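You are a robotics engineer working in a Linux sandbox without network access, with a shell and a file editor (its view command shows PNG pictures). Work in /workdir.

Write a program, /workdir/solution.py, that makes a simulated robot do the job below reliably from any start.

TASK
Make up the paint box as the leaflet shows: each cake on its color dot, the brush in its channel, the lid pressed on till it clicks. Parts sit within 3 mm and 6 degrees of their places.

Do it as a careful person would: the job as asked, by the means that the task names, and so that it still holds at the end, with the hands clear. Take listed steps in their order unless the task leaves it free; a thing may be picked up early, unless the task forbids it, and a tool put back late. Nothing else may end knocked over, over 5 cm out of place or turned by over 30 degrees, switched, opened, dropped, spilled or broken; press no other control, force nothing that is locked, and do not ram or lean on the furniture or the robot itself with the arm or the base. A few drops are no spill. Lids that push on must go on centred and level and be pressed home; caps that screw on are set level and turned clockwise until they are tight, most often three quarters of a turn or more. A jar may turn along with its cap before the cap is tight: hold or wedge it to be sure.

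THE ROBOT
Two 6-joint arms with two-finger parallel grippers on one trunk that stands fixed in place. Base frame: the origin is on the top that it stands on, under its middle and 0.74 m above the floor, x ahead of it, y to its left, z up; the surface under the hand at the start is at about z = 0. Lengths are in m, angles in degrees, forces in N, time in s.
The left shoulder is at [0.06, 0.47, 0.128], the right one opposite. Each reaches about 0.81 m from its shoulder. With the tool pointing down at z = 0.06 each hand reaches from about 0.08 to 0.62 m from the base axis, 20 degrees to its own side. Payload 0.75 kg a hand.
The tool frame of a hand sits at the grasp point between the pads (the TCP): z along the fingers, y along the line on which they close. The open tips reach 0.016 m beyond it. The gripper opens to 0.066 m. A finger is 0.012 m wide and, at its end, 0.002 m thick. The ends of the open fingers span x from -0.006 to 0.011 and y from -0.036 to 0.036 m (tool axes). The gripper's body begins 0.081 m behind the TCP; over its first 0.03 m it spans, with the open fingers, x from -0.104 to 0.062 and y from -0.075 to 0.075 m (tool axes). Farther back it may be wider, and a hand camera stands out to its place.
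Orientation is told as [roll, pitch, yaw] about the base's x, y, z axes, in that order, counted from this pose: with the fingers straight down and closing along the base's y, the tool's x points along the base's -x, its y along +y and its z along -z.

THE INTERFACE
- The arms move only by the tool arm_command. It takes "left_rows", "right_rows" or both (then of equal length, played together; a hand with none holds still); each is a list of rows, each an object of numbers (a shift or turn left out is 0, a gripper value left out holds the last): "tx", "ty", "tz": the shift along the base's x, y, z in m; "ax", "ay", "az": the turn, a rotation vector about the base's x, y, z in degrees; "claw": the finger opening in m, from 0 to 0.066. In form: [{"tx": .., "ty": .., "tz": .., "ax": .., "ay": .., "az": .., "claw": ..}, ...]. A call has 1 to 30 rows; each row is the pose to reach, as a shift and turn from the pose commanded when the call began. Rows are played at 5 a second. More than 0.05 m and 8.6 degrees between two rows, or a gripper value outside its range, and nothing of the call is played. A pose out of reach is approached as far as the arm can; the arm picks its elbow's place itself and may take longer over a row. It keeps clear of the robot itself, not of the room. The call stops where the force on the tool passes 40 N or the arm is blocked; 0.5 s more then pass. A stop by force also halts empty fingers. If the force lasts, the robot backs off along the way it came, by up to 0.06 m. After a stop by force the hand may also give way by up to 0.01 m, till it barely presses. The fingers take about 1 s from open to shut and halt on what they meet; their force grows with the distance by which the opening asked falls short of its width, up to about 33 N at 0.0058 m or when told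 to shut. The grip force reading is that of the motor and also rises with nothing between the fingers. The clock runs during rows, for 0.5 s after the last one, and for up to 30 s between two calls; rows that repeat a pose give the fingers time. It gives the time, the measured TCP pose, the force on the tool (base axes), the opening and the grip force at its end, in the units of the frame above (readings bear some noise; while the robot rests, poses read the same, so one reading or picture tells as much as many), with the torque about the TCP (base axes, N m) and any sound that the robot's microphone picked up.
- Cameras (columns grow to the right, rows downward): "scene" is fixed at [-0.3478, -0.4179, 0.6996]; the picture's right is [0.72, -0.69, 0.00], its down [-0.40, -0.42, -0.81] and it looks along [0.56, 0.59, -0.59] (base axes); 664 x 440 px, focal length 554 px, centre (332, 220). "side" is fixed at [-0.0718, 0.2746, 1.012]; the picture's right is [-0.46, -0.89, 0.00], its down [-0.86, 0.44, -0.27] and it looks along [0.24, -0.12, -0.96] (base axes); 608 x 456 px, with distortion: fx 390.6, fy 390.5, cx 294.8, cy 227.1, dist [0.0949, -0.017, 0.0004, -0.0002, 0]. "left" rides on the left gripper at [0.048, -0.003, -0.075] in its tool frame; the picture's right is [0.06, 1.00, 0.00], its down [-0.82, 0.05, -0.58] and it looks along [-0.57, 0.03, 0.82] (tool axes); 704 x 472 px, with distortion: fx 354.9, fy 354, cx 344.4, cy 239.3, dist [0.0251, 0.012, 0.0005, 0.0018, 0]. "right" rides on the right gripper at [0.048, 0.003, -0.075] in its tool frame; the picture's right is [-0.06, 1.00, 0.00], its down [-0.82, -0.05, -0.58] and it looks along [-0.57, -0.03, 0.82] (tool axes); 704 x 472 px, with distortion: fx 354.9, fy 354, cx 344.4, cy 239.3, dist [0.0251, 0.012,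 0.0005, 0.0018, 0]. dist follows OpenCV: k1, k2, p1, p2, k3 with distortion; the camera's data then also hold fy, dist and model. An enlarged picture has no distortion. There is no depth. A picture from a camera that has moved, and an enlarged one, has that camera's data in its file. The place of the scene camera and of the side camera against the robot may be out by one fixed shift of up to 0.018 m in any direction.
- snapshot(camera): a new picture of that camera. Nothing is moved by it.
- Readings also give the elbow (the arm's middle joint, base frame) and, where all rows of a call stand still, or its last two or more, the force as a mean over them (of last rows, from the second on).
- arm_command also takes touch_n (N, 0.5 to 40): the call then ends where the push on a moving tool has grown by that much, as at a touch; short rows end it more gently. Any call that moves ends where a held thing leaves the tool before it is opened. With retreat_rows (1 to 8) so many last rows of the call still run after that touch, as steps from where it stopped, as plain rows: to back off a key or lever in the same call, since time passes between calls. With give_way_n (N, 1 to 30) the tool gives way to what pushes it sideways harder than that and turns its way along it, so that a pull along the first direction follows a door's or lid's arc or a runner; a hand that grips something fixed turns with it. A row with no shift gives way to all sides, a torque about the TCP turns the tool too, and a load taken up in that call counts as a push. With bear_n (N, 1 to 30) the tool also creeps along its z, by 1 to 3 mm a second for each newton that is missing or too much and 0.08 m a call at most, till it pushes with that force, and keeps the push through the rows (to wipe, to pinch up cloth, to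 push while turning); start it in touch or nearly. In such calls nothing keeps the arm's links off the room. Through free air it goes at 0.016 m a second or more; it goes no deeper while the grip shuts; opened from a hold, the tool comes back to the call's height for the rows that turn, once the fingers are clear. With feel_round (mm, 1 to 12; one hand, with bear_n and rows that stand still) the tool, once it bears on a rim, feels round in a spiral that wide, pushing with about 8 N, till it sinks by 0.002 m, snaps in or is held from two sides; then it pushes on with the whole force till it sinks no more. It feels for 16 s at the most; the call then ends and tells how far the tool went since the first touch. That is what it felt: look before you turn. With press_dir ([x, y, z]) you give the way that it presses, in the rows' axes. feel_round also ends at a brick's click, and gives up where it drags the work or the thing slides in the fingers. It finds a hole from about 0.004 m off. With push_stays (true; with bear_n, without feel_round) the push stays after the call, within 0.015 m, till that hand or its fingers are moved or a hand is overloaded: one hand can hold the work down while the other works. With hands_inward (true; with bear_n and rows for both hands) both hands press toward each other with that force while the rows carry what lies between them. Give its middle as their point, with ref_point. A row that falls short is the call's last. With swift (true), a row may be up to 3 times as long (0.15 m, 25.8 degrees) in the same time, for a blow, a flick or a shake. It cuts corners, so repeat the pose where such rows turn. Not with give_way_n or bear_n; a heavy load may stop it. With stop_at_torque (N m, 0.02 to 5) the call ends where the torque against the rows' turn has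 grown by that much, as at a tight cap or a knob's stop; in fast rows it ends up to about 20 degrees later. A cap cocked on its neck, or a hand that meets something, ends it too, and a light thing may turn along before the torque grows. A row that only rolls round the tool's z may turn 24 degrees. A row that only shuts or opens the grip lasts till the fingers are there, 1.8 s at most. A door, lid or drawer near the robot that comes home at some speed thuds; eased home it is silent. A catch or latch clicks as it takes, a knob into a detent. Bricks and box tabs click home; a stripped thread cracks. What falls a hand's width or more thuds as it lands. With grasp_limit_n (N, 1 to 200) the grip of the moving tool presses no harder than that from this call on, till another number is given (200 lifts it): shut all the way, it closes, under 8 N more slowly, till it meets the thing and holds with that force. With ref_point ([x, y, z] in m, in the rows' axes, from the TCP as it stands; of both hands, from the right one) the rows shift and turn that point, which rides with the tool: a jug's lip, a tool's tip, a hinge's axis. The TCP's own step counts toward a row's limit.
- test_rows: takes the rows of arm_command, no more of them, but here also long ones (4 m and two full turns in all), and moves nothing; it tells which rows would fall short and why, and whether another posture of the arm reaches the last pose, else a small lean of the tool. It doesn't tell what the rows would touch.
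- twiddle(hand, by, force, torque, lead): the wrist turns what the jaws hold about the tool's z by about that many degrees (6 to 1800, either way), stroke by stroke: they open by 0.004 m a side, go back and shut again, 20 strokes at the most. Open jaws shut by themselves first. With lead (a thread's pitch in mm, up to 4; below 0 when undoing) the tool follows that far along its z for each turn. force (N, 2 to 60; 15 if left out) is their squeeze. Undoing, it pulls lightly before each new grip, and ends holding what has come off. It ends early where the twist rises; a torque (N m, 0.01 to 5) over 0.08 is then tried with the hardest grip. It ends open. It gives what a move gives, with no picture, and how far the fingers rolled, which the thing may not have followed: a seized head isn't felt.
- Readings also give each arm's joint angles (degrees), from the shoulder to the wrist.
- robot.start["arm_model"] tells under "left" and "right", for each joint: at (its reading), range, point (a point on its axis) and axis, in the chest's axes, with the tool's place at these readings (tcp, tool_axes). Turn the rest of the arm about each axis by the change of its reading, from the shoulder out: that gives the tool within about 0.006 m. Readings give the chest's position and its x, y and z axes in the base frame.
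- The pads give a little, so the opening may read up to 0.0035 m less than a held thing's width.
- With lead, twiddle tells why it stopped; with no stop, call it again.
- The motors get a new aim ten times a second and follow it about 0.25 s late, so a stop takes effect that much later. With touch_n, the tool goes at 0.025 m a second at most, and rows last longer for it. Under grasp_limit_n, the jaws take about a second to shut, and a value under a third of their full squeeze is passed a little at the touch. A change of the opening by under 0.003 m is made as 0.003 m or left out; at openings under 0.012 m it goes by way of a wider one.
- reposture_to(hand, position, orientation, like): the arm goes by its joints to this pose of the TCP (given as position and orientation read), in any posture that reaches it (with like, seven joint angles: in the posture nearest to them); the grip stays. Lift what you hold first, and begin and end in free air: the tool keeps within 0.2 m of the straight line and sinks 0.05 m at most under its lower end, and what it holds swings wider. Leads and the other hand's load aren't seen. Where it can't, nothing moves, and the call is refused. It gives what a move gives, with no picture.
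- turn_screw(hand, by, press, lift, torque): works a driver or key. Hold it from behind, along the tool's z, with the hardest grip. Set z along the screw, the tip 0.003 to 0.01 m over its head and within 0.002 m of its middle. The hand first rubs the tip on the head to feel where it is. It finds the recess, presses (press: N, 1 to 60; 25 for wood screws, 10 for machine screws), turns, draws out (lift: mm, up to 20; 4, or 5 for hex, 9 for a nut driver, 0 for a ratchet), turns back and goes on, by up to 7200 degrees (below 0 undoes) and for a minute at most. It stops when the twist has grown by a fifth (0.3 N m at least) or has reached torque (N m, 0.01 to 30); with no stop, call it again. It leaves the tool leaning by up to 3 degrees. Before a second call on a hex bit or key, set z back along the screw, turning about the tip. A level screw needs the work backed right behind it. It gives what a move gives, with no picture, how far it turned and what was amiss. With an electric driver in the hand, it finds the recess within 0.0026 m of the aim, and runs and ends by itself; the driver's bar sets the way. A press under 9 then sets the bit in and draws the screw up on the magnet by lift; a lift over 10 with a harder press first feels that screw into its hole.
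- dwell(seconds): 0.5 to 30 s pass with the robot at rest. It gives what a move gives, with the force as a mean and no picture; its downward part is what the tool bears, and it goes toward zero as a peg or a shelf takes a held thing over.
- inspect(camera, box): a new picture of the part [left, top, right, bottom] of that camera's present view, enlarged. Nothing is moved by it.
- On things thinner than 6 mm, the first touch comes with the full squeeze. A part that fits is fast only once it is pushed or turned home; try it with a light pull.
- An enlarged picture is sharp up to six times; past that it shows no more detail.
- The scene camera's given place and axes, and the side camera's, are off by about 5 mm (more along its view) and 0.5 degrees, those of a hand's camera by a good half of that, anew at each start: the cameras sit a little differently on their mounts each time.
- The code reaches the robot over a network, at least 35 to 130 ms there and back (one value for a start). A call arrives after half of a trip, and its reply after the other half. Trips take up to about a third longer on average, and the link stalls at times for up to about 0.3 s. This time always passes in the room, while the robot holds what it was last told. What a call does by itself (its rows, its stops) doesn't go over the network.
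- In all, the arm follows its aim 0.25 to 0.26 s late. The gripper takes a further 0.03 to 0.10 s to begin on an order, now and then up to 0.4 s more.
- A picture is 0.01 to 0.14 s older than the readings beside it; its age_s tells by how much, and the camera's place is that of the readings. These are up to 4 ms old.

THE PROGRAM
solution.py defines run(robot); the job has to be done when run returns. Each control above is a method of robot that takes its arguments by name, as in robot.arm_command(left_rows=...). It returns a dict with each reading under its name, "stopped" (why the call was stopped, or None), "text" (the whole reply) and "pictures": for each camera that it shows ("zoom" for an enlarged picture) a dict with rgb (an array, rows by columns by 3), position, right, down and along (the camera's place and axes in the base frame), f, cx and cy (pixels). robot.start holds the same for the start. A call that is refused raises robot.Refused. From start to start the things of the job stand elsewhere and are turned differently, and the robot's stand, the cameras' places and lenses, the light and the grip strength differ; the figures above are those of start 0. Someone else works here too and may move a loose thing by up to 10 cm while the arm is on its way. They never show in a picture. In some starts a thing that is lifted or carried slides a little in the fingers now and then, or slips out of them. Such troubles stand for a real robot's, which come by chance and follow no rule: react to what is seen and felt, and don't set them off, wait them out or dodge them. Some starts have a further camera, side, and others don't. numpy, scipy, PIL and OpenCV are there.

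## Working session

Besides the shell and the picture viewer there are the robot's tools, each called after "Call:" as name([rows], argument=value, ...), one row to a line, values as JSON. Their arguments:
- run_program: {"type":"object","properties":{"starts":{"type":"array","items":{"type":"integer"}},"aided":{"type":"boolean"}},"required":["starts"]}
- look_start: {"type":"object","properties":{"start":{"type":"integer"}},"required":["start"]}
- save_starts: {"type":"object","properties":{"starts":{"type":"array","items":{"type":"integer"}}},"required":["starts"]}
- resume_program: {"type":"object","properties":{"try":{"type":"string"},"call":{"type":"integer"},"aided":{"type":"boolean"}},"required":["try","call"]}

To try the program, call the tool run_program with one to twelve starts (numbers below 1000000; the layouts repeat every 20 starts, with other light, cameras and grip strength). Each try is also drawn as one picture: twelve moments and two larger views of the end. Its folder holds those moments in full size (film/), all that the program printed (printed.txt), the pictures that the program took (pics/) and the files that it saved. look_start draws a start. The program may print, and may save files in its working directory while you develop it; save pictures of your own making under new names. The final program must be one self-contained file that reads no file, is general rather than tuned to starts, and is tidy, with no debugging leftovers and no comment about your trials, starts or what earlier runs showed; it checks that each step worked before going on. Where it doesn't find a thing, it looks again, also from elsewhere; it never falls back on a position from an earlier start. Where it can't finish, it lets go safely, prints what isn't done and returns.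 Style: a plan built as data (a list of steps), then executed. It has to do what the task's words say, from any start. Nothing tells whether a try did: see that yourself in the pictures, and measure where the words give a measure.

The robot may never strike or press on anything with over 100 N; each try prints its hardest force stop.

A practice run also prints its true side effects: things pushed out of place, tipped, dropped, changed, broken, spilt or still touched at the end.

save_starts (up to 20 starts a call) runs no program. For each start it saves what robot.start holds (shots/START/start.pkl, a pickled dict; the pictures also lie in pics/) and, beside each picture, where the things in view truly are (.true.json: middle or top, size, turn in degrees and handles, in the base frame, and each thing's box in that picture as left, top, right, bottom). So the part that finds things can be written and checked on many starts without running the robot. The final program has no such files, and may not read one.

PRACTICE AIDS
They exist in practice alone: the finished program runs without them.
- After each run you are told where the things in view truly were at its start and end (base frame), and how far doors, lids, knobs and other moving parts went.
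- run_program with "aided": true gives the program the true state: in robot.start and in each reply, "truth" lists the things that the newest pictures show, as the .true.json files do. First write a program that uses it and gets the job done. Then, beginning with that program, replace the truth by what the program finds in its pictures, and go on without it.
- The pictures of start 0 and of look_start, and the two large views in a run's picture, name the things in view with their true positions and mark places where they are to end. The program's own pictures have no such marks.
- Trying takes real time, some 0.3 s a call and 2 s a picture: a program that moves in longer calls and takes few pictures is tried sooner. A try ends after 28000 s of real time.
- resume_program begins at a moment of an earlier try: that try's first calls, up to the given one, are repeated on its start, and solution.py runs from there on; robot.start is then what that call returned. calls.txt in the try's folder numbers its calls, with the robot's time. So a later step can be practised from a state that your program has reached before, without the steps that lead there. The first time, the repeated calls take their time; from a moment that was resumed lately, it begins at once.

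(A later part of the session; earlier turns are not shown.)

Call:
run_program(starts=[22,23,25,26,27,28,29,31,32,33,34,36], aided=true)

```text
start 22: the program ran to its end; ended at 179 s after 105 calls; force stops 0; side effects: none; picture: runs/006_start22/film.png
truly, at the start (base frame, m): paint cake middle [0.268, 0.348, 0.007], turned 148.0 degrees; paint cake middle [0.216, -0.242, 0.016], turned 11.0 degrees; paint cake middle [0.316, 0.187, 0.016], turned -174.0 degrees; paint cake middle [0.274, -0.31, 0.016], turned -149.0 degrees; paint cake middle [0.388, -0.3, 0.016], turned 145.0 degrees; paint cake middle [0.201, 0.178, 0.016], turned -48.0 degrees; paint cake middle [0.172, -0.295, 0.01], turned 21.0 degrees; paint cake middle [0.417, 0.258, 0.012], turned -92.0 degrees; paint cake middle [0.343, -0.282, 0.016], turned 155.0 degrees; paint cake middle [0.355, 0.155, 0.016], turned 175.0 degrees; paint cake middle [0.347, 0.287, 0.007], turned 120.0 degrees; paint brush middle [0.202, -0.03, 0.022], turned -90.0 degrees; paint case lid middle [0.363, -0.03, 0.018], turned -90.0 degrees; paint kit board middle [0.297, -0.03, 0.011], turned -90.0 degrees; paint case middle [0.272, -0.03, 0.013], turned -90.0 degrees; paint box leaflet middle [0.567, -0.111, 0.133], turned -103.0 degrees
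truly, at the end (base frame, m): paint cake middle [0.268, 0.348, 0.007], turned 148.0 degrees; paint cake middle [0.216, -0.242, 0.016], turned 11.0 degrees; paint cake middle [0.316, 0.187, 0.016], turned -174.0 degrees; paint cake middle [0.274, -0.31, 0.016], turned -149.0 degrees; paint cake middle [0.388, -0.3, 0.016], turned 145.0 degrees; paint cake middle [0.201, 0.178, 0.016], turned -48.0 degrees; paint cake middle [0.172, -0.295, 0.01], turned 21.0 degrees; paint cake middle [0.417, 0.258, 0.012], turned -92.0 degrees; paint cake middle [0.343, -0.282, 0.016], turned 155.0 degrees; paint cake middle [0.355, 0.155, 0.016], turned 175.0 degrees; paint cake middle [0.347, 0.287, 0.007], turned 120.0 degrees; paint brush middle [0.202, -0.03, 0.022], turned -90.0 degrees; paint case lid middle [0.363, -0.03, 0.018], turned -90.0 degrees; day cup middle [0.28, -0.403, 0.015], turned -90.0 degrees; day cup middle [0.21, -0.424, 0.015], turned -90.0 degrees; timer battery middle [0.36, -0.417, 0.029], turned -90.0 degrees
left fingers 0.99 case [274.62 -30.25   9.  ] 0.1 0.44 [ 0.74 -0.2   0.14 -1.72 -0.53  0.82 -0.03 -0.   -0.14 -0.06  0.25 -0.55  0.27 -0.07  0.   -0.01]
right fingers 0.99 case [268.74 -33.     9.  ] 0.23 0.27 [ 1.6  -0.01  0.16 -3.78  0.57  0.42  0.06 -0.08 -0.24 -0.15 -0.02 -1.1  -0.13 -0.08  0.04  0.01]

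start 23: the program ran to its end; ended at 188 s after 106 calls; force stops 0; side effects: none; picture: runs/006_start23/film.png
truly, at the start (base frame, m): paint cake middle [0.194, 0.274, 0.014], turned -177.0 degrees; paint cake middle [0.227, -0.233, 0.016], turned 126.0 degrees; paint cake middle [0.299, 0.22, 0.016], turned -177.0 degrees; paint cake middle [0.425, -0.265, 0.007], turned -12.0 degrees; paint cake middle [0.328, -0.269, 0.016], turned 43.0 degrees; paint cake middle [0.191, 0.18, 0.016], turned -114.0 degrees; paint cake middle [0.281, -0.316, 0.016], turned 103.0 degrees; paint cake middle [0.42, 0.222, 0.007], turned -3.0 degrees; paint cake middle [0.353, -0.224, 0.016], turned 74.0 degrees; paint cake middle [0.199, 0.122, 0.016], turned -159.0 degrees; paint cake middle [0.244, 0.152, 0.016], turned 102.0 degrees; paint brush middle [0.202, -0.03, 0.022], turned -90.0 degrees; paint case lid middle [0.363, -0.03, 0.018], turned -90.0 degrees; paint case middle [0.272, -0.03, 0.013], turned -90.0 degrees; paint kit board middle [0.297, -0.03, 0.011], turned -90.0 degrees; paint box leaflet middle [0.558, 0.01, 0.133], turned -94.0 degrees
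truly, at the end (base frame, m): paint cake middle [0.194, 0.275, 0.014], turned -177.0 degrees; paint cake middle [0.227, -0.233, 0.016], turned 126.0 degrees; paint cake middle [0.299, 0.22, 0.016], turned -177.0 degrees; paint cake middle [0.425, -0.265, 0.007], turned -12.0 degrees; paint cake middle [0.328, -0.269, 0.016], turned 43.0 degrees; paint cake middle [0.191, 0.18, 0.016], turned -114.0 degrees; paint cake middle [0.281, -0.316, 0.016], turned 103.0 degrees; paint cake middle [0.42, 0.222, 0.007], turned -3.0 degrees; paint cake middle [0.353, -0.224, 0.016], turned 74.0 degrees; paint cake middle [0.199, 0.122, 0.016], turned -159.0 degrees; paint cake middle [0.344, 0.154, 0.016], turned 101.0 degrees; paint brush middle [0.202, -0.03, 0.022], turned -90.0 degrees; paint case lid middle [0.363, -0.03, 0.018], turned -90.0 degrees; day cup middle [0.28, -0.403, 0.015], turned -90.0 degrees; day cup middle [0.21, -0.424, 0.015], turned -90.0 degrees; timer battery middle [0.36, -0.417, 0.029], turned -90.0 degrees
left fingers 1.0 case [281.83 -28.66   9.  ] 1.01 0.45 [-1.85 -0.13 -0.06  2.64  0.54 -1.67 -0.01  0.01 -0.23 -0.08 -0.02  0.37  0.23 -0.1   0.3   0.02]
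right fingers 0.95 case [271.73 -33.43   9.  ] -0.22 0.21 [ 0.45  0.06  0.38 -2.28  1.16 -1.5   0.05 -0.12 -0.09 -0.1   0.51  0.3  -0.61  0.04  0.3  -0.02]

start 25: the program ran to its end; ended at 194 s after 107 calls; force stops 0; side effects: none; picture: runs/006_start25/film.png
truly, at the start (base frame, m): paint cake middle [0.25, 0.247, 0.016], turned -138.0 degrees; paint cake middle [0.194, -0.158, 0.016], turned -122.0 degrees; paint cake middle [0.416, 0.27, 0.012], turned -46.0 degrees; paint cake middle [0.33, -0.22, 0.016], turned -150.0 degrees; paint cake middle [0.295, -0.274, 0.016], turned 24.0 degrees; paint cake middle [0.363, 0.189, 0.016], turned 97.0 degrees; paint cake middle [0.23, -0.335, 0.014], turned 19.0 degrees; paint cake middle [0.347, 0.285, 0.01], turned -110.0 degrees; paint cake middle [0.397, -0.336, 0.013], turned -28.0 degrees; paint cake middle [0.244, 0.173, 0.016], turned 163.0 degrees; paint cake middle [0.173, 0.187, 0.011], turned 98.0 degrees; paint brush middle [0.202, -0.03, 0.022], turned -90.0 degrees; paint case lid middle [0.363, -0.03, 0.018], turned -90.0 degrees; paint case middle [0.272, -0.03, 0.013], turned -90.0 degrees; paint kit board middle [0.297, -0.03, 0.011], turned -90.0 degrees; paint box leaflet middle [0.575, -0.023, 0.133], turned -95.0 degrees
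truly, at the end (base frame, m): paint cake middle [0.25, 0.247, 0.016], turned -138.0 degrees; paint cake middle [0.194, -0.158, 0.016], turned -122.0 degrees; paint cake middle [0.416, 0.27, 0.012], turned -46.0 degrees; paint cake middle [0.33, -0.22, 0.016], turned -150.0 degrees; paint cake middle [0.295, -0.274, 0.016], turned 24.0 degrees; paint cake middle [0.363, 0.189, 0.016], turned 97.0 degrees; paint cake middle [0.23, -0.335, 0.014], turned 19.0 degrees; paint cake middle [0.347, 0.285, 0.01], turned -110.0 degrees; paint cake middle [0.397, -0.336, 0.013], turned -28.0 degrees; paint cake middle [0.244, 0.173, 0.016], turned 163.0 degrees; paint cake middle [0.149, 0.247, 0.007], turned 101.0 degrees; paint brush middle [0.202, -0.03, 0.022], turned -90.0 degrees; paint case lid middle [0.363, -0.03, 0.018], turned -90.0 degrees; day cup middle [0.28, -0.403, 0.015], turned -90.0 degrees; day cup middle [0.21, -0.424, 0.015], turned -90.0 degrees; timer battery middle [0.36, -0.417, 0.029], turned -90.0 degrees
left fingers 1.0 case [285.17 -30.8    9.  ] 0.35 0.57 [-1.93 -0.44 -0.3   4.06 -0.94 -0.88 -0.    0.02 -0.16 -0.14  0.79  0.06  0.55 -0.2   0.1   0.01]
right fingers 0.99 case [273.35 -32.43   9.  ] -0.57 0.25 [-0.53 -0.19  0.29  0.48  1.   -1.52  0.03 -0.07 -0.19 -0.04  0.9  -0.72  0.08  0.03 -0.05 -0.02]

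start 26: the program crashed; ended at 91 s after 51 calls; force stops 0; side effects: none; picture: runs/006_start26/film.png
truly, at the start (base frame, m): paint cake middle [0.188, 0.23, 0.016], turned 169.0 degrees; paint cake middle [0.418, -0.282, 0.012], turned 124.0 degrees; paint cake middle [0.359, 0.183, 0.016], turned -100.0 degrees; paint cake middle [0.353, -0.346, 0.011], turned 127.0 degrees; paint cake middle [0.257, -0.257, 0.016], turned 7.0 degrees; paint cake middle [0.191, 0.16, 0.016], turned 92.0 degrees; paint cake middle [0.265, -0.338, 0.012], turned 126.0 degrees; paint cake middle [0.406, 0.211, 0.016], turned -176.0 degrees; paint cake middle [0.182, -0.301, 0.014], turned 31.0 degrees; paint cake middle [0.294, 0.263, 0.016], turned -151.0 degrees; paint cake middle [0.373, 0.274, 0.014], turned 140.0 degrees; paint brush middle [0.202, -0.03, 0.022], turned -90.0 degrees; paint case lid middle [0.364, -0.011, 0.018], turned -96.0 degrees; paint box leaflet middle [0.565, 0.085, 0.133], turned -84.0 degrees; paint case middle [0.272, -0.03, 0.013], turned -90.0 degrees; paint kit board middle [0.297, -0.03, 0.011], turned -90.0 degrees
truly, at the end (base frame, m): paint cake middle [0.188, 0.23, 0.016], turned 169.0 degrees; paint cake middle [0.418, -0.282, 0.012], turned 124.0 degrees; paint cake middle [0.359, 0.183, 0.016], turned -100.0 degrees; paint cake middle [0.353, -0.346, 0.011], turned 127.0 degrees; paint cake middle [0.257, -0.257, 0.016], turned 7.0 degrees; paint cake middle [0.191, 0.16, 0.016], turned 92.0 degrees; paint cake middle [0.265, -0.338, 0.012], turned 126.0 degrees; paint cake middle [0.406, 0.211, 0.016], turned -176.0 degrees; paint cake middle [0.182, -0.301, 0.014], turned 31.0 degrees; paint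 cake middle [0.294, 0.263, 0.016], turned -151.0 degrees; paint cake middle [0.373, 0.274, 0.014], turned 140.0 degrees; paint brush middle [0.202, -0.03, 0.022], turned -90.0 degrees; paint case lid middle [0.364, -0.011, 0.018], turned -96.0 degrees; day cup middle [0.21, -0.424, 0.015], turned -90.0 degrees; day cup middle [0.28, -0.403, 0.015], turned -90.0 degrees; timer battery middle [0.36, -0.417, 0.029], turned -90.0 degrees
left fingers 1.0 case [259.46 -31.59   9.  ] -0.84 0.37 [ 1.87  0.07  0.28 -3.26  1.94  1.8   0.02 -0.03 -0.13  0.07 -0.9  -0.15  0.01 -0.12 -0.15 -0.03]
Traceback (most recent call last):
  File "solution.py", line 709, in run
    arm.go(moved(G[0],Z*20),G[0],hold=2); arm.look(c,30)
    ~~~~~~^^^^^^^^^^^^^^^^^^^^^^^^^^^^^^
  File "solution.py", line 454, in go
    stopped = self.steer(self.route(goals, pace), hold=hold, **options)
                         ~~~~~~~~~~^^^^^^^^^^^^^
  File "solution.py", line 438, in route
    raise Trouble(f"the {self.name} hand can't reach {goal[:3, 3].round()}")
<run_path>.Trouble: the left hand can't reach [356. 274.  81.]

start 27: the program ran to its end; ended at 175 s after 101 calls; force stops 0; side effects: none; picture: runs/006_start27/film.png
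truly, at the start (base frame, m): paint cake middle [0.198, 0.314, 0.016], turned 153.0 degrees; paint cake middle [0.362, -0.17, 0.016], turned -89.0 degrees; paint cake middle [0.381, 0.252, 0.016], turned 59.0 degrees; paint cake middle [0.214, -0.138, 0.016], turned 16.0 degrees; paint cake middle [0.246, -0.236, 0.016], turned -119.0 degrees; paint cake middle [0.292, 0.27, 0.016], turned -87.0 degrees; paint cake middle [0.276, -0.289, 0.012], turned -18.0 degrees; paint cake middle [0.286, 0.337, 0.01], turned 179.0 degrees; paint cake middle [0.188, -0.294, 0.011], turned 118.0 degrees; paint cake middle [0.3, 0.208, 0.016], turned 121.0 degrees; paint cake middle [0.211, 0.172, 0.016], turned 74.0 degrees; paint brush middle [0.202, 0.02, 0.022], turned -90.0 degrees; paint case lid middle [0.363, 0.02, 0.018], turned -90.0 degrees; paint case middle [0.272, 0.02, 0.013], turned -90.0 degrees; paint kit board middle [0.297, 0.02, 0.011], turned -90.0 degrees; paint box leaflet middle [0.547, 0.022, 0.133], turned -96.0 degrees
truly, at the end (base frame, m): paint cake middle [0.198, 0.314, 0.016], turned 153.0 degrees; paint cake middle [0.362, -0.17, 0.016], turned -89.0 degrees; paint cake middle [0.381, 0.252, 0.016], turned 59.0 degrees; paint cake middle [0.214, -0.138, 0.016], turned 16.0 degrees; paint cake middle [0.246, -0.236, 0.016], turned -119.0 degrees; paint cake middle [0.292, 0.27, 0.016], turned -87.0 degrees; paint cake middle [0.276, -0.289, 0.012], turned -18.0 degrees; paint cake middle [0.286, 0.337, 0.01], turned 179.0 degrees; paint cake middle [0.188, -0.294, 0.011], turned 118.0 degrees; paint cake middle [0.3, 0.208, 0.016], turned 121.0 degrees; paint cake middle [0.211, 0.172, 0.016], turned 74.0 degrees; paint brush middle [0.202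, 0.02, 0.022], turned -90.0 degrees; paint case lid middle [0.363, 0.02, 0.018], turned -90.0 degrees; day cup middle [0.21, -0.374, 0.015], turned -90.0 degrees; day cup middle [0.28, -0.353, 0.015], turned -90.0 degrees; day cup middle [0.28, -0.425, 0.015], turned -90.0 degrees
left fingers 0.99 case [273.36  21.66   9.  ] -0.18 0.28 [ 1.25 -0.12  0.4  -3.16 -0.76 -0.57  0.02 -0.06 -0.06 -0.13  0.28 -0.26  0.16 -0.08  0.17  0.01]
right fingers 0.98 case [277.62  21.02   9.  ] -0.13 0.44 [-0.78 -0.09 -0.88  2.11  0.52 -0.25 -0.    0.04 -0.34 -0.14 -0.1  -1.54  0.72  0.09  0.05  0.  ]

start 28: the program ran to its end; ended at 189 s after 104 calls; force stops 0; side effects: none; picture: runs/006_start28/film.png
truly, at the start (base frame, m): paint cake middle [0.129, 0.288, 0.007], turned 150.0 degrees; paint cake middle [0.179, -0.165, 0.013], turned -135.0 degrees; paint cake middle [0.173, 0.092, 0.01], turned -21.0 degrees; paint cake middle [0.25, -0.304, 0.016], turned 86.0 degrees; paint cake middle [0.185, -0.347, 0.01], turned 109.0 degrees; paint cake middle [0.287, 0.248, 0.016], turned 74.0 degrees; paint cake middle [0.385, -0.32, 0.016], turned -113.0 degrees; paint cake middle [0.218, 0.162, 0.016], turned -120.0 degrees; paint cake middle [0.276, -0.258, 0.016], turned -26.0 degrees; paint cake middle [0.398, 0.266, 0.016], turned 166.0 degrees; paint cake middle [0.402, 0.202, 0.016], turned -96.0 degrees; paint brush middle [0.202, -0.03, 0.022], turned -90.0 degrees; paint case lid middle [0.363, -0.03, 0.018], turned -90.0 degrees; paint case middle [0.272, -0.03, 0.013], turned -90.0 degrees; paint kit board middle [0.297, -0.03, 0.011], turned -90.0 degrees; paint box leaflet middle [0.59, -0.007, 0.133], turned -91.0 degrees
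truly, at the end (base frame, m): paint cake middle [0.129, 0.288, 0.007], turned 150.0 degrees; paint cake middle [0.179, -0.165, 0.013], turned -135.0 degrees; paint cake middle [0.173, 0.092, 0.01], turned -21.0 degrees; paint cake middle [0.25, -0.304, 0.016], turned 86.0 degrees; paint cake middle [0.185, -0.347, 0.01], turned 109.0 degrees; paint cake middle [0.287, 0.248, 0.016], turned 74.0 degrees; paint cake middle [0.385, -0.32, 0.016], turned -113.0 degrees; paint cake middle [0.218, 0.162, 0.016], turned -120.0 degrees; paint cake middle [0.276, -0.258, 0.016], turned -26.0 degrees; paint cake middle [0.398, 0.266, 0.016], turned 166.0 degrees; paint cake middle [0.402, 0.202, 0.016], turned -96.0 degrees; paint brush middle [0.202, -0.03, 0.022], turned -90.0 degrees; paint case lid middle [0.374, 0.033, 0.018], turned -90.0 degrees; day cup middle [0.28, -0.403, 0.015], turned -90.0 degrees; day cup middle [0.21, -0.424, 0.015], turned -90.0 degrees; timer battery middle [0.36, -0.417, 0.029], turned -90.0 degrees
left fingers 0.97 case [280.43 -28.13   9.  ] 1.54 0.55 [-1.55 -0.03 -0.22  0.9   1.75 -2.79 -0.02  0.02 -0.18 -0.07  0.24 -0.08  0.12 -0.17  0.38  0.04]
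right fingers 0.99 case [271.24 -31.51   9.  ] -0.03 0.21 [ 0.87 -0.05  0.67 -1.86 -0.59 -0.63  0.03 -0.11 -0.11 -0.05  0.55 -0.59 -0.4  -0.09 -0.06 -0.01]

start 29: the program ran to its end; ended at 166 s after 101 calls; force stops 0; side effects: none; picture: runs/006_start29/film.png
truly, at the start (base frame, m): paint cake middle [0.192, 0.345, 0.007], turned -141.0 degrees; paint cake middle [0.176, -0.332, 0.01], turned -170.0 degrees; paint cake middle [0.272, 0.187, 0.016], turned -89.0 degrees; paint cake middle [0.227, -0.276, 0.016], turned -147.0 degrees; paint cake middle [0.219, -0.182, 0.016], turned -180.0 degrees; paint cake middle [0.309, 0.229, 0.016], turned -60.0 degrees; paint cake middle [0.173, -0.048, 0.007], turned -179.0 degrees; paint cake middle [0.356, 0.174, 0.016], turned -96.0 degrees; paint cake middle [0.305, -0.296, 0.016], turned 162.0 degrees; paint cake middle [0.195, 0.106, 0.016], turned 22.0 degrees; paint cake middle [0.414, 0.207, 0.013], turned 146.0 degrees; paint brush middle [0.202, -0.03, 0.022], turned -90.0 degrees; paint case lid middle [0.363, -0.03, 0.018], turned -90.0 degrees; paint case middle [0.272, -0.03, 0.013], turned -90.0 degrees; paint kit board middle [0.297, -0.03, 0.011], turned -90.0 degrees; paint box leaflet middle [0.553, -0.119, 0.133], turned -98.0 degrees
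truly, at the end (base frame, m): paint cake middle [0.192, 0.345, 0.007], turned -141.0 degrees; paint cake middle [0.176, -0.332, 0.01], turned -170.0 degrees; paint cake middle [0.272, 0.187, 0.016], turned -89.0 degrees; paint cake middle [0.227, -0.276, 0.016], turned -147.0 degrees; paint cake middle [0.219, -0.182, 0.016], turned -180.0 degrees; paint cake middle [0.309, 0.229, 0.016], turned -60.0 degrees; paint cake middle [0.173, -0.048, 0.007], turned -179.0 degrees; paint cake middle [0.356, 0.174, 0.016], turned -96.0 degrees; paint cake middle [0.305, -0.296, 0.016], turned 162.0 degrees; paint cake middle [0.195, 0.106, 0.016], turned 22.0 degrees; paint cake middle [0.414, 0.207, 0.013], turned 146.0 degrees; paint brush middle [0.202, -0.03, 0.022], turned -90.0 degrees; paint case lid middle [0.363, -0.03, 0.018], turned -90.0 degrees; day cup middle [0.28, -0.403, 0.015], turned -90.0 degrees; day cup middle [0.21, -0.424, 0.015], turned -90.0 degrees; timer battery middle [0.36, -0.417, 0.029], turned -90.0 degrees
left fingers 1.0 case [283.05 -29.61   9.  ] 0.15 0.29 [-0.37  0.16 -0.21  0.73 -1.71 -0.49  0.01 -0.06 -0.07 -0.1  -0.26  0.37  0.26  0.07  0.14  0.01]
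right fingers 0.99 case [266.12 -27.85   9.  ] 0.47 0.22 [ 0.15  0.1  -0.02  0.38  1.62  1.89  0.01 -0.05 -0.2  -0.09  0.74  0.35  0.33 -0.04  0.05  0.03]

start 31: the program ran to its end; ended at 165 s after 100 calls; force stops 0; side effects: none; picture: runs/006_start31/film.png
truly, at the start (base frame, m): paint cake middle [0.139, 0.238, 0.007], turned 148.0 degrees; paint cake middle [0.293, -0.317, 0.016], turned -172.0 degrees; paint cake middle [0.17, 0.159, 0.011], turned 79.0 degrees; paint cake middle [0.188, -0.265, 0.016], turned 132.0 degrees; paint cake middle [0.176, -0.339, 0.007], turned 3.0 degrees; paint cake middle [0.415, 0.201, 0.013], turned -107.0 degrees; paint cake middle [0.244, -0.272, 0.016], turned -81.0 degrees; paint cake middle [0.397, 0.278, 0.012], turned 130.0 degrees; paint cake middle [0.337, -0.342, 0.012], turned 35.0 degrees; paint cake middle [0.334, 0.16, 0.016], turned 150.0 degrees; paint cake middle [0.173, 0.111, 0.011], turned 98.0 degrees; paint brush middle [0.202, -0.03, 0.022], turned -90.0 degrees; paint case lid middle [0.363, -0.03, 0.018], turned -90.0 degrees; paint kit board middle [0.297, -0.03, 0.011], turned -90.0 degrees; paint case middle [0.272, -0.03, 0.013], turned -90.0 degrees; paint box leaflet middle [0.589, 0.003, 0.133], turned -89.0 degrees
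truly, at the end (base frame, m): paint cake middle [0.139, 0.238, 0.007], turned 148.0 degrees; paint cake middle [0.293, -0.317, 0.016], turned -172.0 degrees; paint cake middle [0.17, 0.159, 0.011], turned 79.0 degrees; paint cake middle [0.188, -0.265, 0.016], turned 132.0 degrees; paint cake middle [0.176, -0.339, 0.007], turned 3.0 degrees; paint cake middle [0.415, 0.201, 0.013], turned -107.0 degrees; paint cake middle [0.244, -0.272, 0.016], turned -81.0 degrees; paint cake middle [0.397, 0.278, 0.012], turned 130.0 degrees; paint cake middle [0.337, -0.342, 0.012], turned 35.0 degrees; paint cake middle [0.334, 0.16, 0.016], turned 150.0 degrees; paint cake middle [0.173, 0.111, 0.011], turned 98.0 degrees; paint brush middle [0.202, -0.03, 0.022], turned -90.0 degrees; paint case lid middle [0.363, -0.03, 0.018], turned -90.0 degrees; day cup middle [0.28, -0.403, 0.015], turned -90.0 degrees; day cup middle [0.21, -0.424, 0.015], turned -90.0 degrees; timer battery middle [0.36, -0.417, 0.029], turned -90.0 degrees
left fingers 1.0 case [274.41 -30.64   9.  ] -0.51 0.29 [ 0.8   0.04  0.32 -1.22 -1.34  1.22 -0.01 -0.06 -0.14 -0.11  0.28 -0.04 -0.01 -0.21  0.18 -0.02]
right fingers 0.99 case [278.45 -33.69   9.  ] -0.27 0.25 [ 0.4   0.04 -0.41 -2.36 -0.22 -2.85  0.01  0.   -0.18 -0.02  0.9  -0.79  0.71 -0.05 -0.1  -0.04]

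start 32: the program ran to its end; ended at 200 s after 108 calls; force stops 0; side effects: none; picture: runs/006_start32/film.png
truly, at the start (base frame, m): paint cake middle [0.275, 0.341, 0.007], turned -2.0 degrees; paint cake middle [0.358, -0.317, 0.016], turned -86.0 degrees; paint cake middle [0.175, 0.2, 0.007], turned -176.0 degrees; paint cake middle [0.238, -0.254, 0.016], turned 27.0 degrees; paint cake middle [0.164, -0.201, 0.01], turned 95.0 degrees; paint cake middle [0.398, 0.283, 0.011], turned -68.0 degrees; paint cake middle [0.218, -0.321, 0.016], turned 95.0 degrees; paint cake middle [0.312, 0.247, 0.016], turned -83.0 degrees; paint cake middle [0.376, -0.271, 0.016], turned 10.0 degrees; paint cake middle [0.24, 0.178, 0.016], turned -174.0 degrees; paint cake middle [0.36, 0.198, 0.016], turned -112.0 degrees; paint brush middle [0.202, -0.03, 0.022], turned -90.0 degrees; paint case lid middle [0.363, -0.03, 0.018], turned -90.0 degrees; paint case middle [0.272, -0.03, 0.013], turned -90.0 degrees; paint kit board middle [0.297, -0.03, 0.011], turned -90.0 degrees; paint box leaflet middle [0.582, -0.052, 0.133], turned -88.0 degrees
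truly, at the end (base frame, m): paint cake middle [0.275, 0.341, 0.007], turned -2.0 degrees; paint cake middle [0.358, -0.317, 0.016], turned -86.0 degrees; paint cake middle [0.175, 0.2, 0.007], turned -176.0 degrees; paint cake middle [0.238, -0.254, 0.016], turned 27.0 degrees; paint cake middle [0.164, -0.201, 0.01], turned 95.0 degrees; paint cake middle [0.398, 0.283, 0.011], turned -68.0 degrees; paint cake middle [0.218, -0.321, 0.016], turned 95.0 degrees; paint cake middle [0.312, 0.247, 0.016], turned -83.0 degrees; paint cake middle [0.376, -0.271, 0.016], turned 10.0 degrees; paint cake middle [0.24, 0.178, 0.016], turned -174.0 degrees; paint cake middle [0.36, 0.198, 0.016], turned -112.0 degrees; paint brush middle [0.202, -0.03, 0.022], turned -90.0 degrees; paint case lid middle [0.363, -0.03, 0.018], turned -90.0 degrees; day cup middle [0.28, -0.403, 0.015], turned -90.0 degrees; day cup middle [0.21, -0.424, 0.015], turned -90.0 degrees; timer battery middle [0.36, -0.417, 0.029], turned -90.0 degrees
left fingers 1.0 case [273.22 -30.7    9.  ] -0.0 0.31 [-0.98  0.06 -0.19  2.31  1.    0.02  0.01  0.01 -0.14 -0.04 -0.38  0.01 -0.02 -0.16  0.15 -0.  ]
right fingers 0.96 case [279.77 -31.05   9.  ] -0.28 0.32 [-1.52 -0.83  0.92  2.69 -1.06 -1.73  0.04 -0.03 -0.22 -0.38 -0.48  0.5  -0.03  0.2   0.3  -0.03]

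start 33: the program ran to its end; ended at 202 s after 105 calls; force stops 0; side effects: none; picture: runs/006_start33/film.png
truly, at the start (base frame, m): paint cake middle [0.229, 0.245, 0.016], turned 5.0 degrees; paint cake middle [0.383, -0.334, 0.014], turned 169.0 degrees; paint cake middle [0.381, 0.281, 0.012], turned 122.0 degrees; paint cake middle [0.166, -0.181, 0.01], turned 73.0 degrees; paint cake middle [0.321, -0.344, 0.01], turned -71.0 degrees; paint cake middle [0.327, 0.284, 0.007], turned 96.0 degrees; paint cake middle [0.242, -0.343, 0.012], turned 155.0 degrees; paint cake middle [0.295, 0.185, 0.016], turned 54.0 degrees; paint cake middle [0.318, -0.252, 0.016], turned 86.0 degrees; paint cake middle [0.388, 0.231, 0.016], turned -73.0 degrees; paint cake middle [0.315, 0.132, 0.016], turned 103.0 degrees; paint brush middle [0.202, -0.03, 0.022], turned -90.0 degrees; paint case lid middle [0.363, -0.03, 0.018], turned -90.0 degrees; paint case middle [0.272, -0.03, 0.013], turned -90.0 degrees; paint kit board middle [0.297, -0.03, 0.011], turned -90.0 degrees; paint box leaflet middle [0.569, -0.106, 0.133], turned -85.0 degrees
truly, at the end (base frame, m): paint cake middle [0.229, 0.245, 0.016], turned 5.0 degrees; paint cake middle [0.383, -0.334, 0.014], turned 169.0 degrees; paint cake middle [0.381, 0.281, 0.012], turned 122.0 degrees; paint cake middle [0.166, -0.181, 0.01], turned 73.0 degrees; paint cake middle [0.321, -0.344, 0.01], turned -71.0 degrees; paint cake middle [0.327, 0.284, 0.007], turned 96.0 degrees; paint cake middle [0.242, -0.343, 0.012], turned 155.0 degrees; paint cake middle [0.295, 0.185, 0.016], turned 54.0 degrees; paint cake middle [0.318, -0.252, 0.016], turned 86.0 degrees; paint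 cake middle [0.388, 0.231, 0.016], turned -73.0 degrees; paint cake middle [0.315, 0.132, 0.016], turned 103.0 degrees; paint brush middle [0.202, -0.03, 0.022], turned -90.0 degrees; paint case lid middle [0.363, -0.03, 0.018], turned -90.0 degrees; day cup middle [0.21, -0.424, 0.015], turned -90.0 degrees; day cup middle [0.28, -0.403, 0.015], turned -90.0 degrees; timer battery middle [0.36, -0.417, 0.029], turned -90.0 degrees
left fingers 0.98 case [280.85 -28.49   9.  ] 0.52 0.36 [-0.49  0.15  0.23  0.03 -0.78 -1.16 -0.01 -0.07 -0.19 -0.01 -0.39  0.47 -0.05  0.01  0.22  0.02]
right fingers 0.98 case [285.27 -36.08   9.  ] -1.6 0.45 [-0.99  0.12 -0.19 -0.78 -0.09 -6.4   0.02 -0.07 -0.1  -0.21  0.75  0.46  0.05 -0.03  0.16 -0.09]

start 34: the program ran to its end; ended at 197 s after 107 calls; force stops 0; side effects: none; picture: runs/006_start34/film.png
truly, at the start (base frame, m): paint cake middle [0.195, 0.306, 0.016], turned -175.0 degrees; paint cake middle [0.27, -0.175, 0.016], turned 18.0 degrees; paint cake middle [0.253, 0.221, 0.016], turned 28.0 degrees; paint cake middle [0.342, -0.166, 0.016], turned 119.0 degrees; paint cake middle [0.319, -0.257, 0.016], turned 41.0 degrees; paint cake middle [0.207, 0.144, 0.016], turned -74.0 degrees; paint cake middle [0.383, -0.227, 0.016], turned 81.0 degrees; paint cake middle [0.42, 0.287, 0.011], turned -90.0 degrees; paint cake middle [0.429, -0.271, 0.01], turned -154.0 degrees; paint cake middle [0.203, -0.125, 0.016], turned -83.0 degrees; paint cake middle [0.172, 0.201, 0.011], turned -134.0 degrees; paint brush middle [0.202, 0.02, 0.022], turned -90.0 degrees; paint case lid middle [0.363, 0.02, 0.018], turned -90.0 degrees; paint kit board middle [0.297, 0.02, 0.011], turned -90.0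 degrees; paint case middle [0.272, 0.02, 0.013], turned -90.0 degrees; paint box leaflet middle [0.589, 0.061, 0.133], turned -96.0 degrees
truly, at the end (base frame, m): paint cake middle [0.195, 0.306, 0.016], turned -175.0 degrees; paint cake middle [0.27, -0.175, 0.016], turned 18.0 degrees; paint cake middle [0.253, 0.221, 0.016], turned 28.0 degrees; paint cake middle [0.342, -0.166, 0.016], turned 119.0 degrees; paint cake middle [0.319, -0.257, 0.016], turned 41.0 degrees; paint cake middle [0.207, 0.144, 0.016], turned -74.0 degrees; paint cake middle [0.383, -0.227, 0.016], turned 81.0 degrees; paint cake middle [0.42, 0.287, 0.011], turned -90.0 degrees; paint cake middle [0.429, -0.271, 0.01], turned -154.0 degrees; paint cake middle [0.203, -0.125, 0.016], turned -83.0 degrees; paint cake middle [0.172, 0.201, 0.011], turned -134.0 degrees; paint brush middle [0.202, 0.02, 0.022], turned -90.0 degrees; paint case lid middle [0.363, 0.02, 0.018], turned -90.0 degrees; day cup middle [0.21, -0.374, 0.015], turned -90.0 degrees; day cup middle [0.28, -0.353, 0.015], turned -90.0 degrees; day cup middle [0.28, -0.425, 0.015], turned -90.0 degrees
left fingers 1.0 case [276.14  21.42   9.  ] 1.25 0.43 [-1.67 -0.16 -0.09  1.46  2.22 -4.6   0.    0.04 -0.07  0.    0.34 -0.61 -0.11  0.08  0.16  0.07]
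right fingers 0.99 case [268.5   22.76   9.  ] 0.69 0.32 [-0.05 -0.36 -0.02  1.76  0.98  2.87  0.02 -0.02 -0.2  -0.15 -0.39 -0.61  0.31  0.32  0.03  0.04]

start 36: the program ran to its end; ended at 199 s after 107 calls; force stops 0; side effects: none; picture: runs/006_start36/film.png
truly, at the start (base frame, m): paint cake middle [0.154, 0.323, 0.007], turned 52.0 degrees; paint cake middle [0.42, -0.266, 0.012], turned -57.0 degrees; paint cake middle [0.329, 0.274, 0.014], turned -30.0 degrees; paint cake middle [0.172, -0.246, 0.007], turned 3.0 degrees; paint cake middle [0.328, -0.206, 0.016], turned -56.0 degrees; paint cake middle [0.221, 0.206, 0.016], turned -143.0 degrees; paint cake middle [0.345, -0.337, 0.013], turned 47.0 degrees; paint cake middle [0.349, 0.213, 0.016], turned -158.0 degrees; paint cake middle [0.169, -0.333, 0.007], turned 42.0 degrees; paint cake middle [0.173, 0.151, 0.011], turned 127.0 degrees; paint cake middle [0.403, 0.256, 0.016], turned -118.0 degrees; paint brush middle [0.202, -0.03, 0.022], turned -90.0 degrees; paint case lid middle [0.363, -0.03, 0.018], turned -90.0 degrees; paint kit board middle [0.297, -0.03, 0.011], turned -90.0 degrees; paint case middle [0.272, -0.03, 0.013], turned -90.0 degrees; paint box leaflet middle [0.592, -0.026, 0.133], turned -87.0 degrees
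truly, at the end (base frame, m): paint cake middle [0.154, 0.323, 0.007], turned 52.0 degrees; paint cake middle [0.42, -0.266, 0.012], turned -57.0 degrees; paint cake middle [0.329, 0.274, 0.014], turned -30.0 degrees; paint cake middle [0.172, -0.246, 0.007], turned 3.0 degrees; paint cake middle [0.328, -0.206, 0.016], turned -56.0 degrees; paint cake middle [0.221, 0.206, 0.016], turned -143.0 degrees; paint cake middle [0.345, -0.337, 0.013], turned 47.0 degrees; paint cake middle [0.349, 0.213, 0.016], turned -158.0 degrees; paint cake middle [0.169, -0.333, 0.007], turned 42.0 degrees; paint cake middle [0.173, 0.151, 0.011], turned 127.0 degrees; paint cake middle [0.403, 0.256, 0.016], turned -118.0 degrees; paint brush middle [0.202, -0.03, 0.022], turned -90.0 degrees; paint case lid middle [0.363, -0.03, 0.018], turned -90.0 degrees; day cup middle [0.28, -0.403, 0.015], turned -90.0 degrees; day cup middle [0.21, -0.424, 0.015], turned -90.0 degrees; timer battery middle [0.36, -0.417, 0.029], turned -90.0 degrees
left fingers 0.99 case [259.42 -33.1    9.  ] -1.4 0.31 [ 1.89 -0.02  0.36 -1.85  0.27  4.58  0.01 -0.01 -0.27 -0.04 -0.37  0.14 -0.2   0.1   0.19 -0.07]
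right fingers 0.99 case [262.97 -31.96   9.  ] -0.24 0.22 [ 0.5  -0.11  0.18 -2.31  3.58 -1.8   0.04 -0.03 -0.1  -0.18  0.56  0.67 -0.24  0.08  0.18 -0.03]
```

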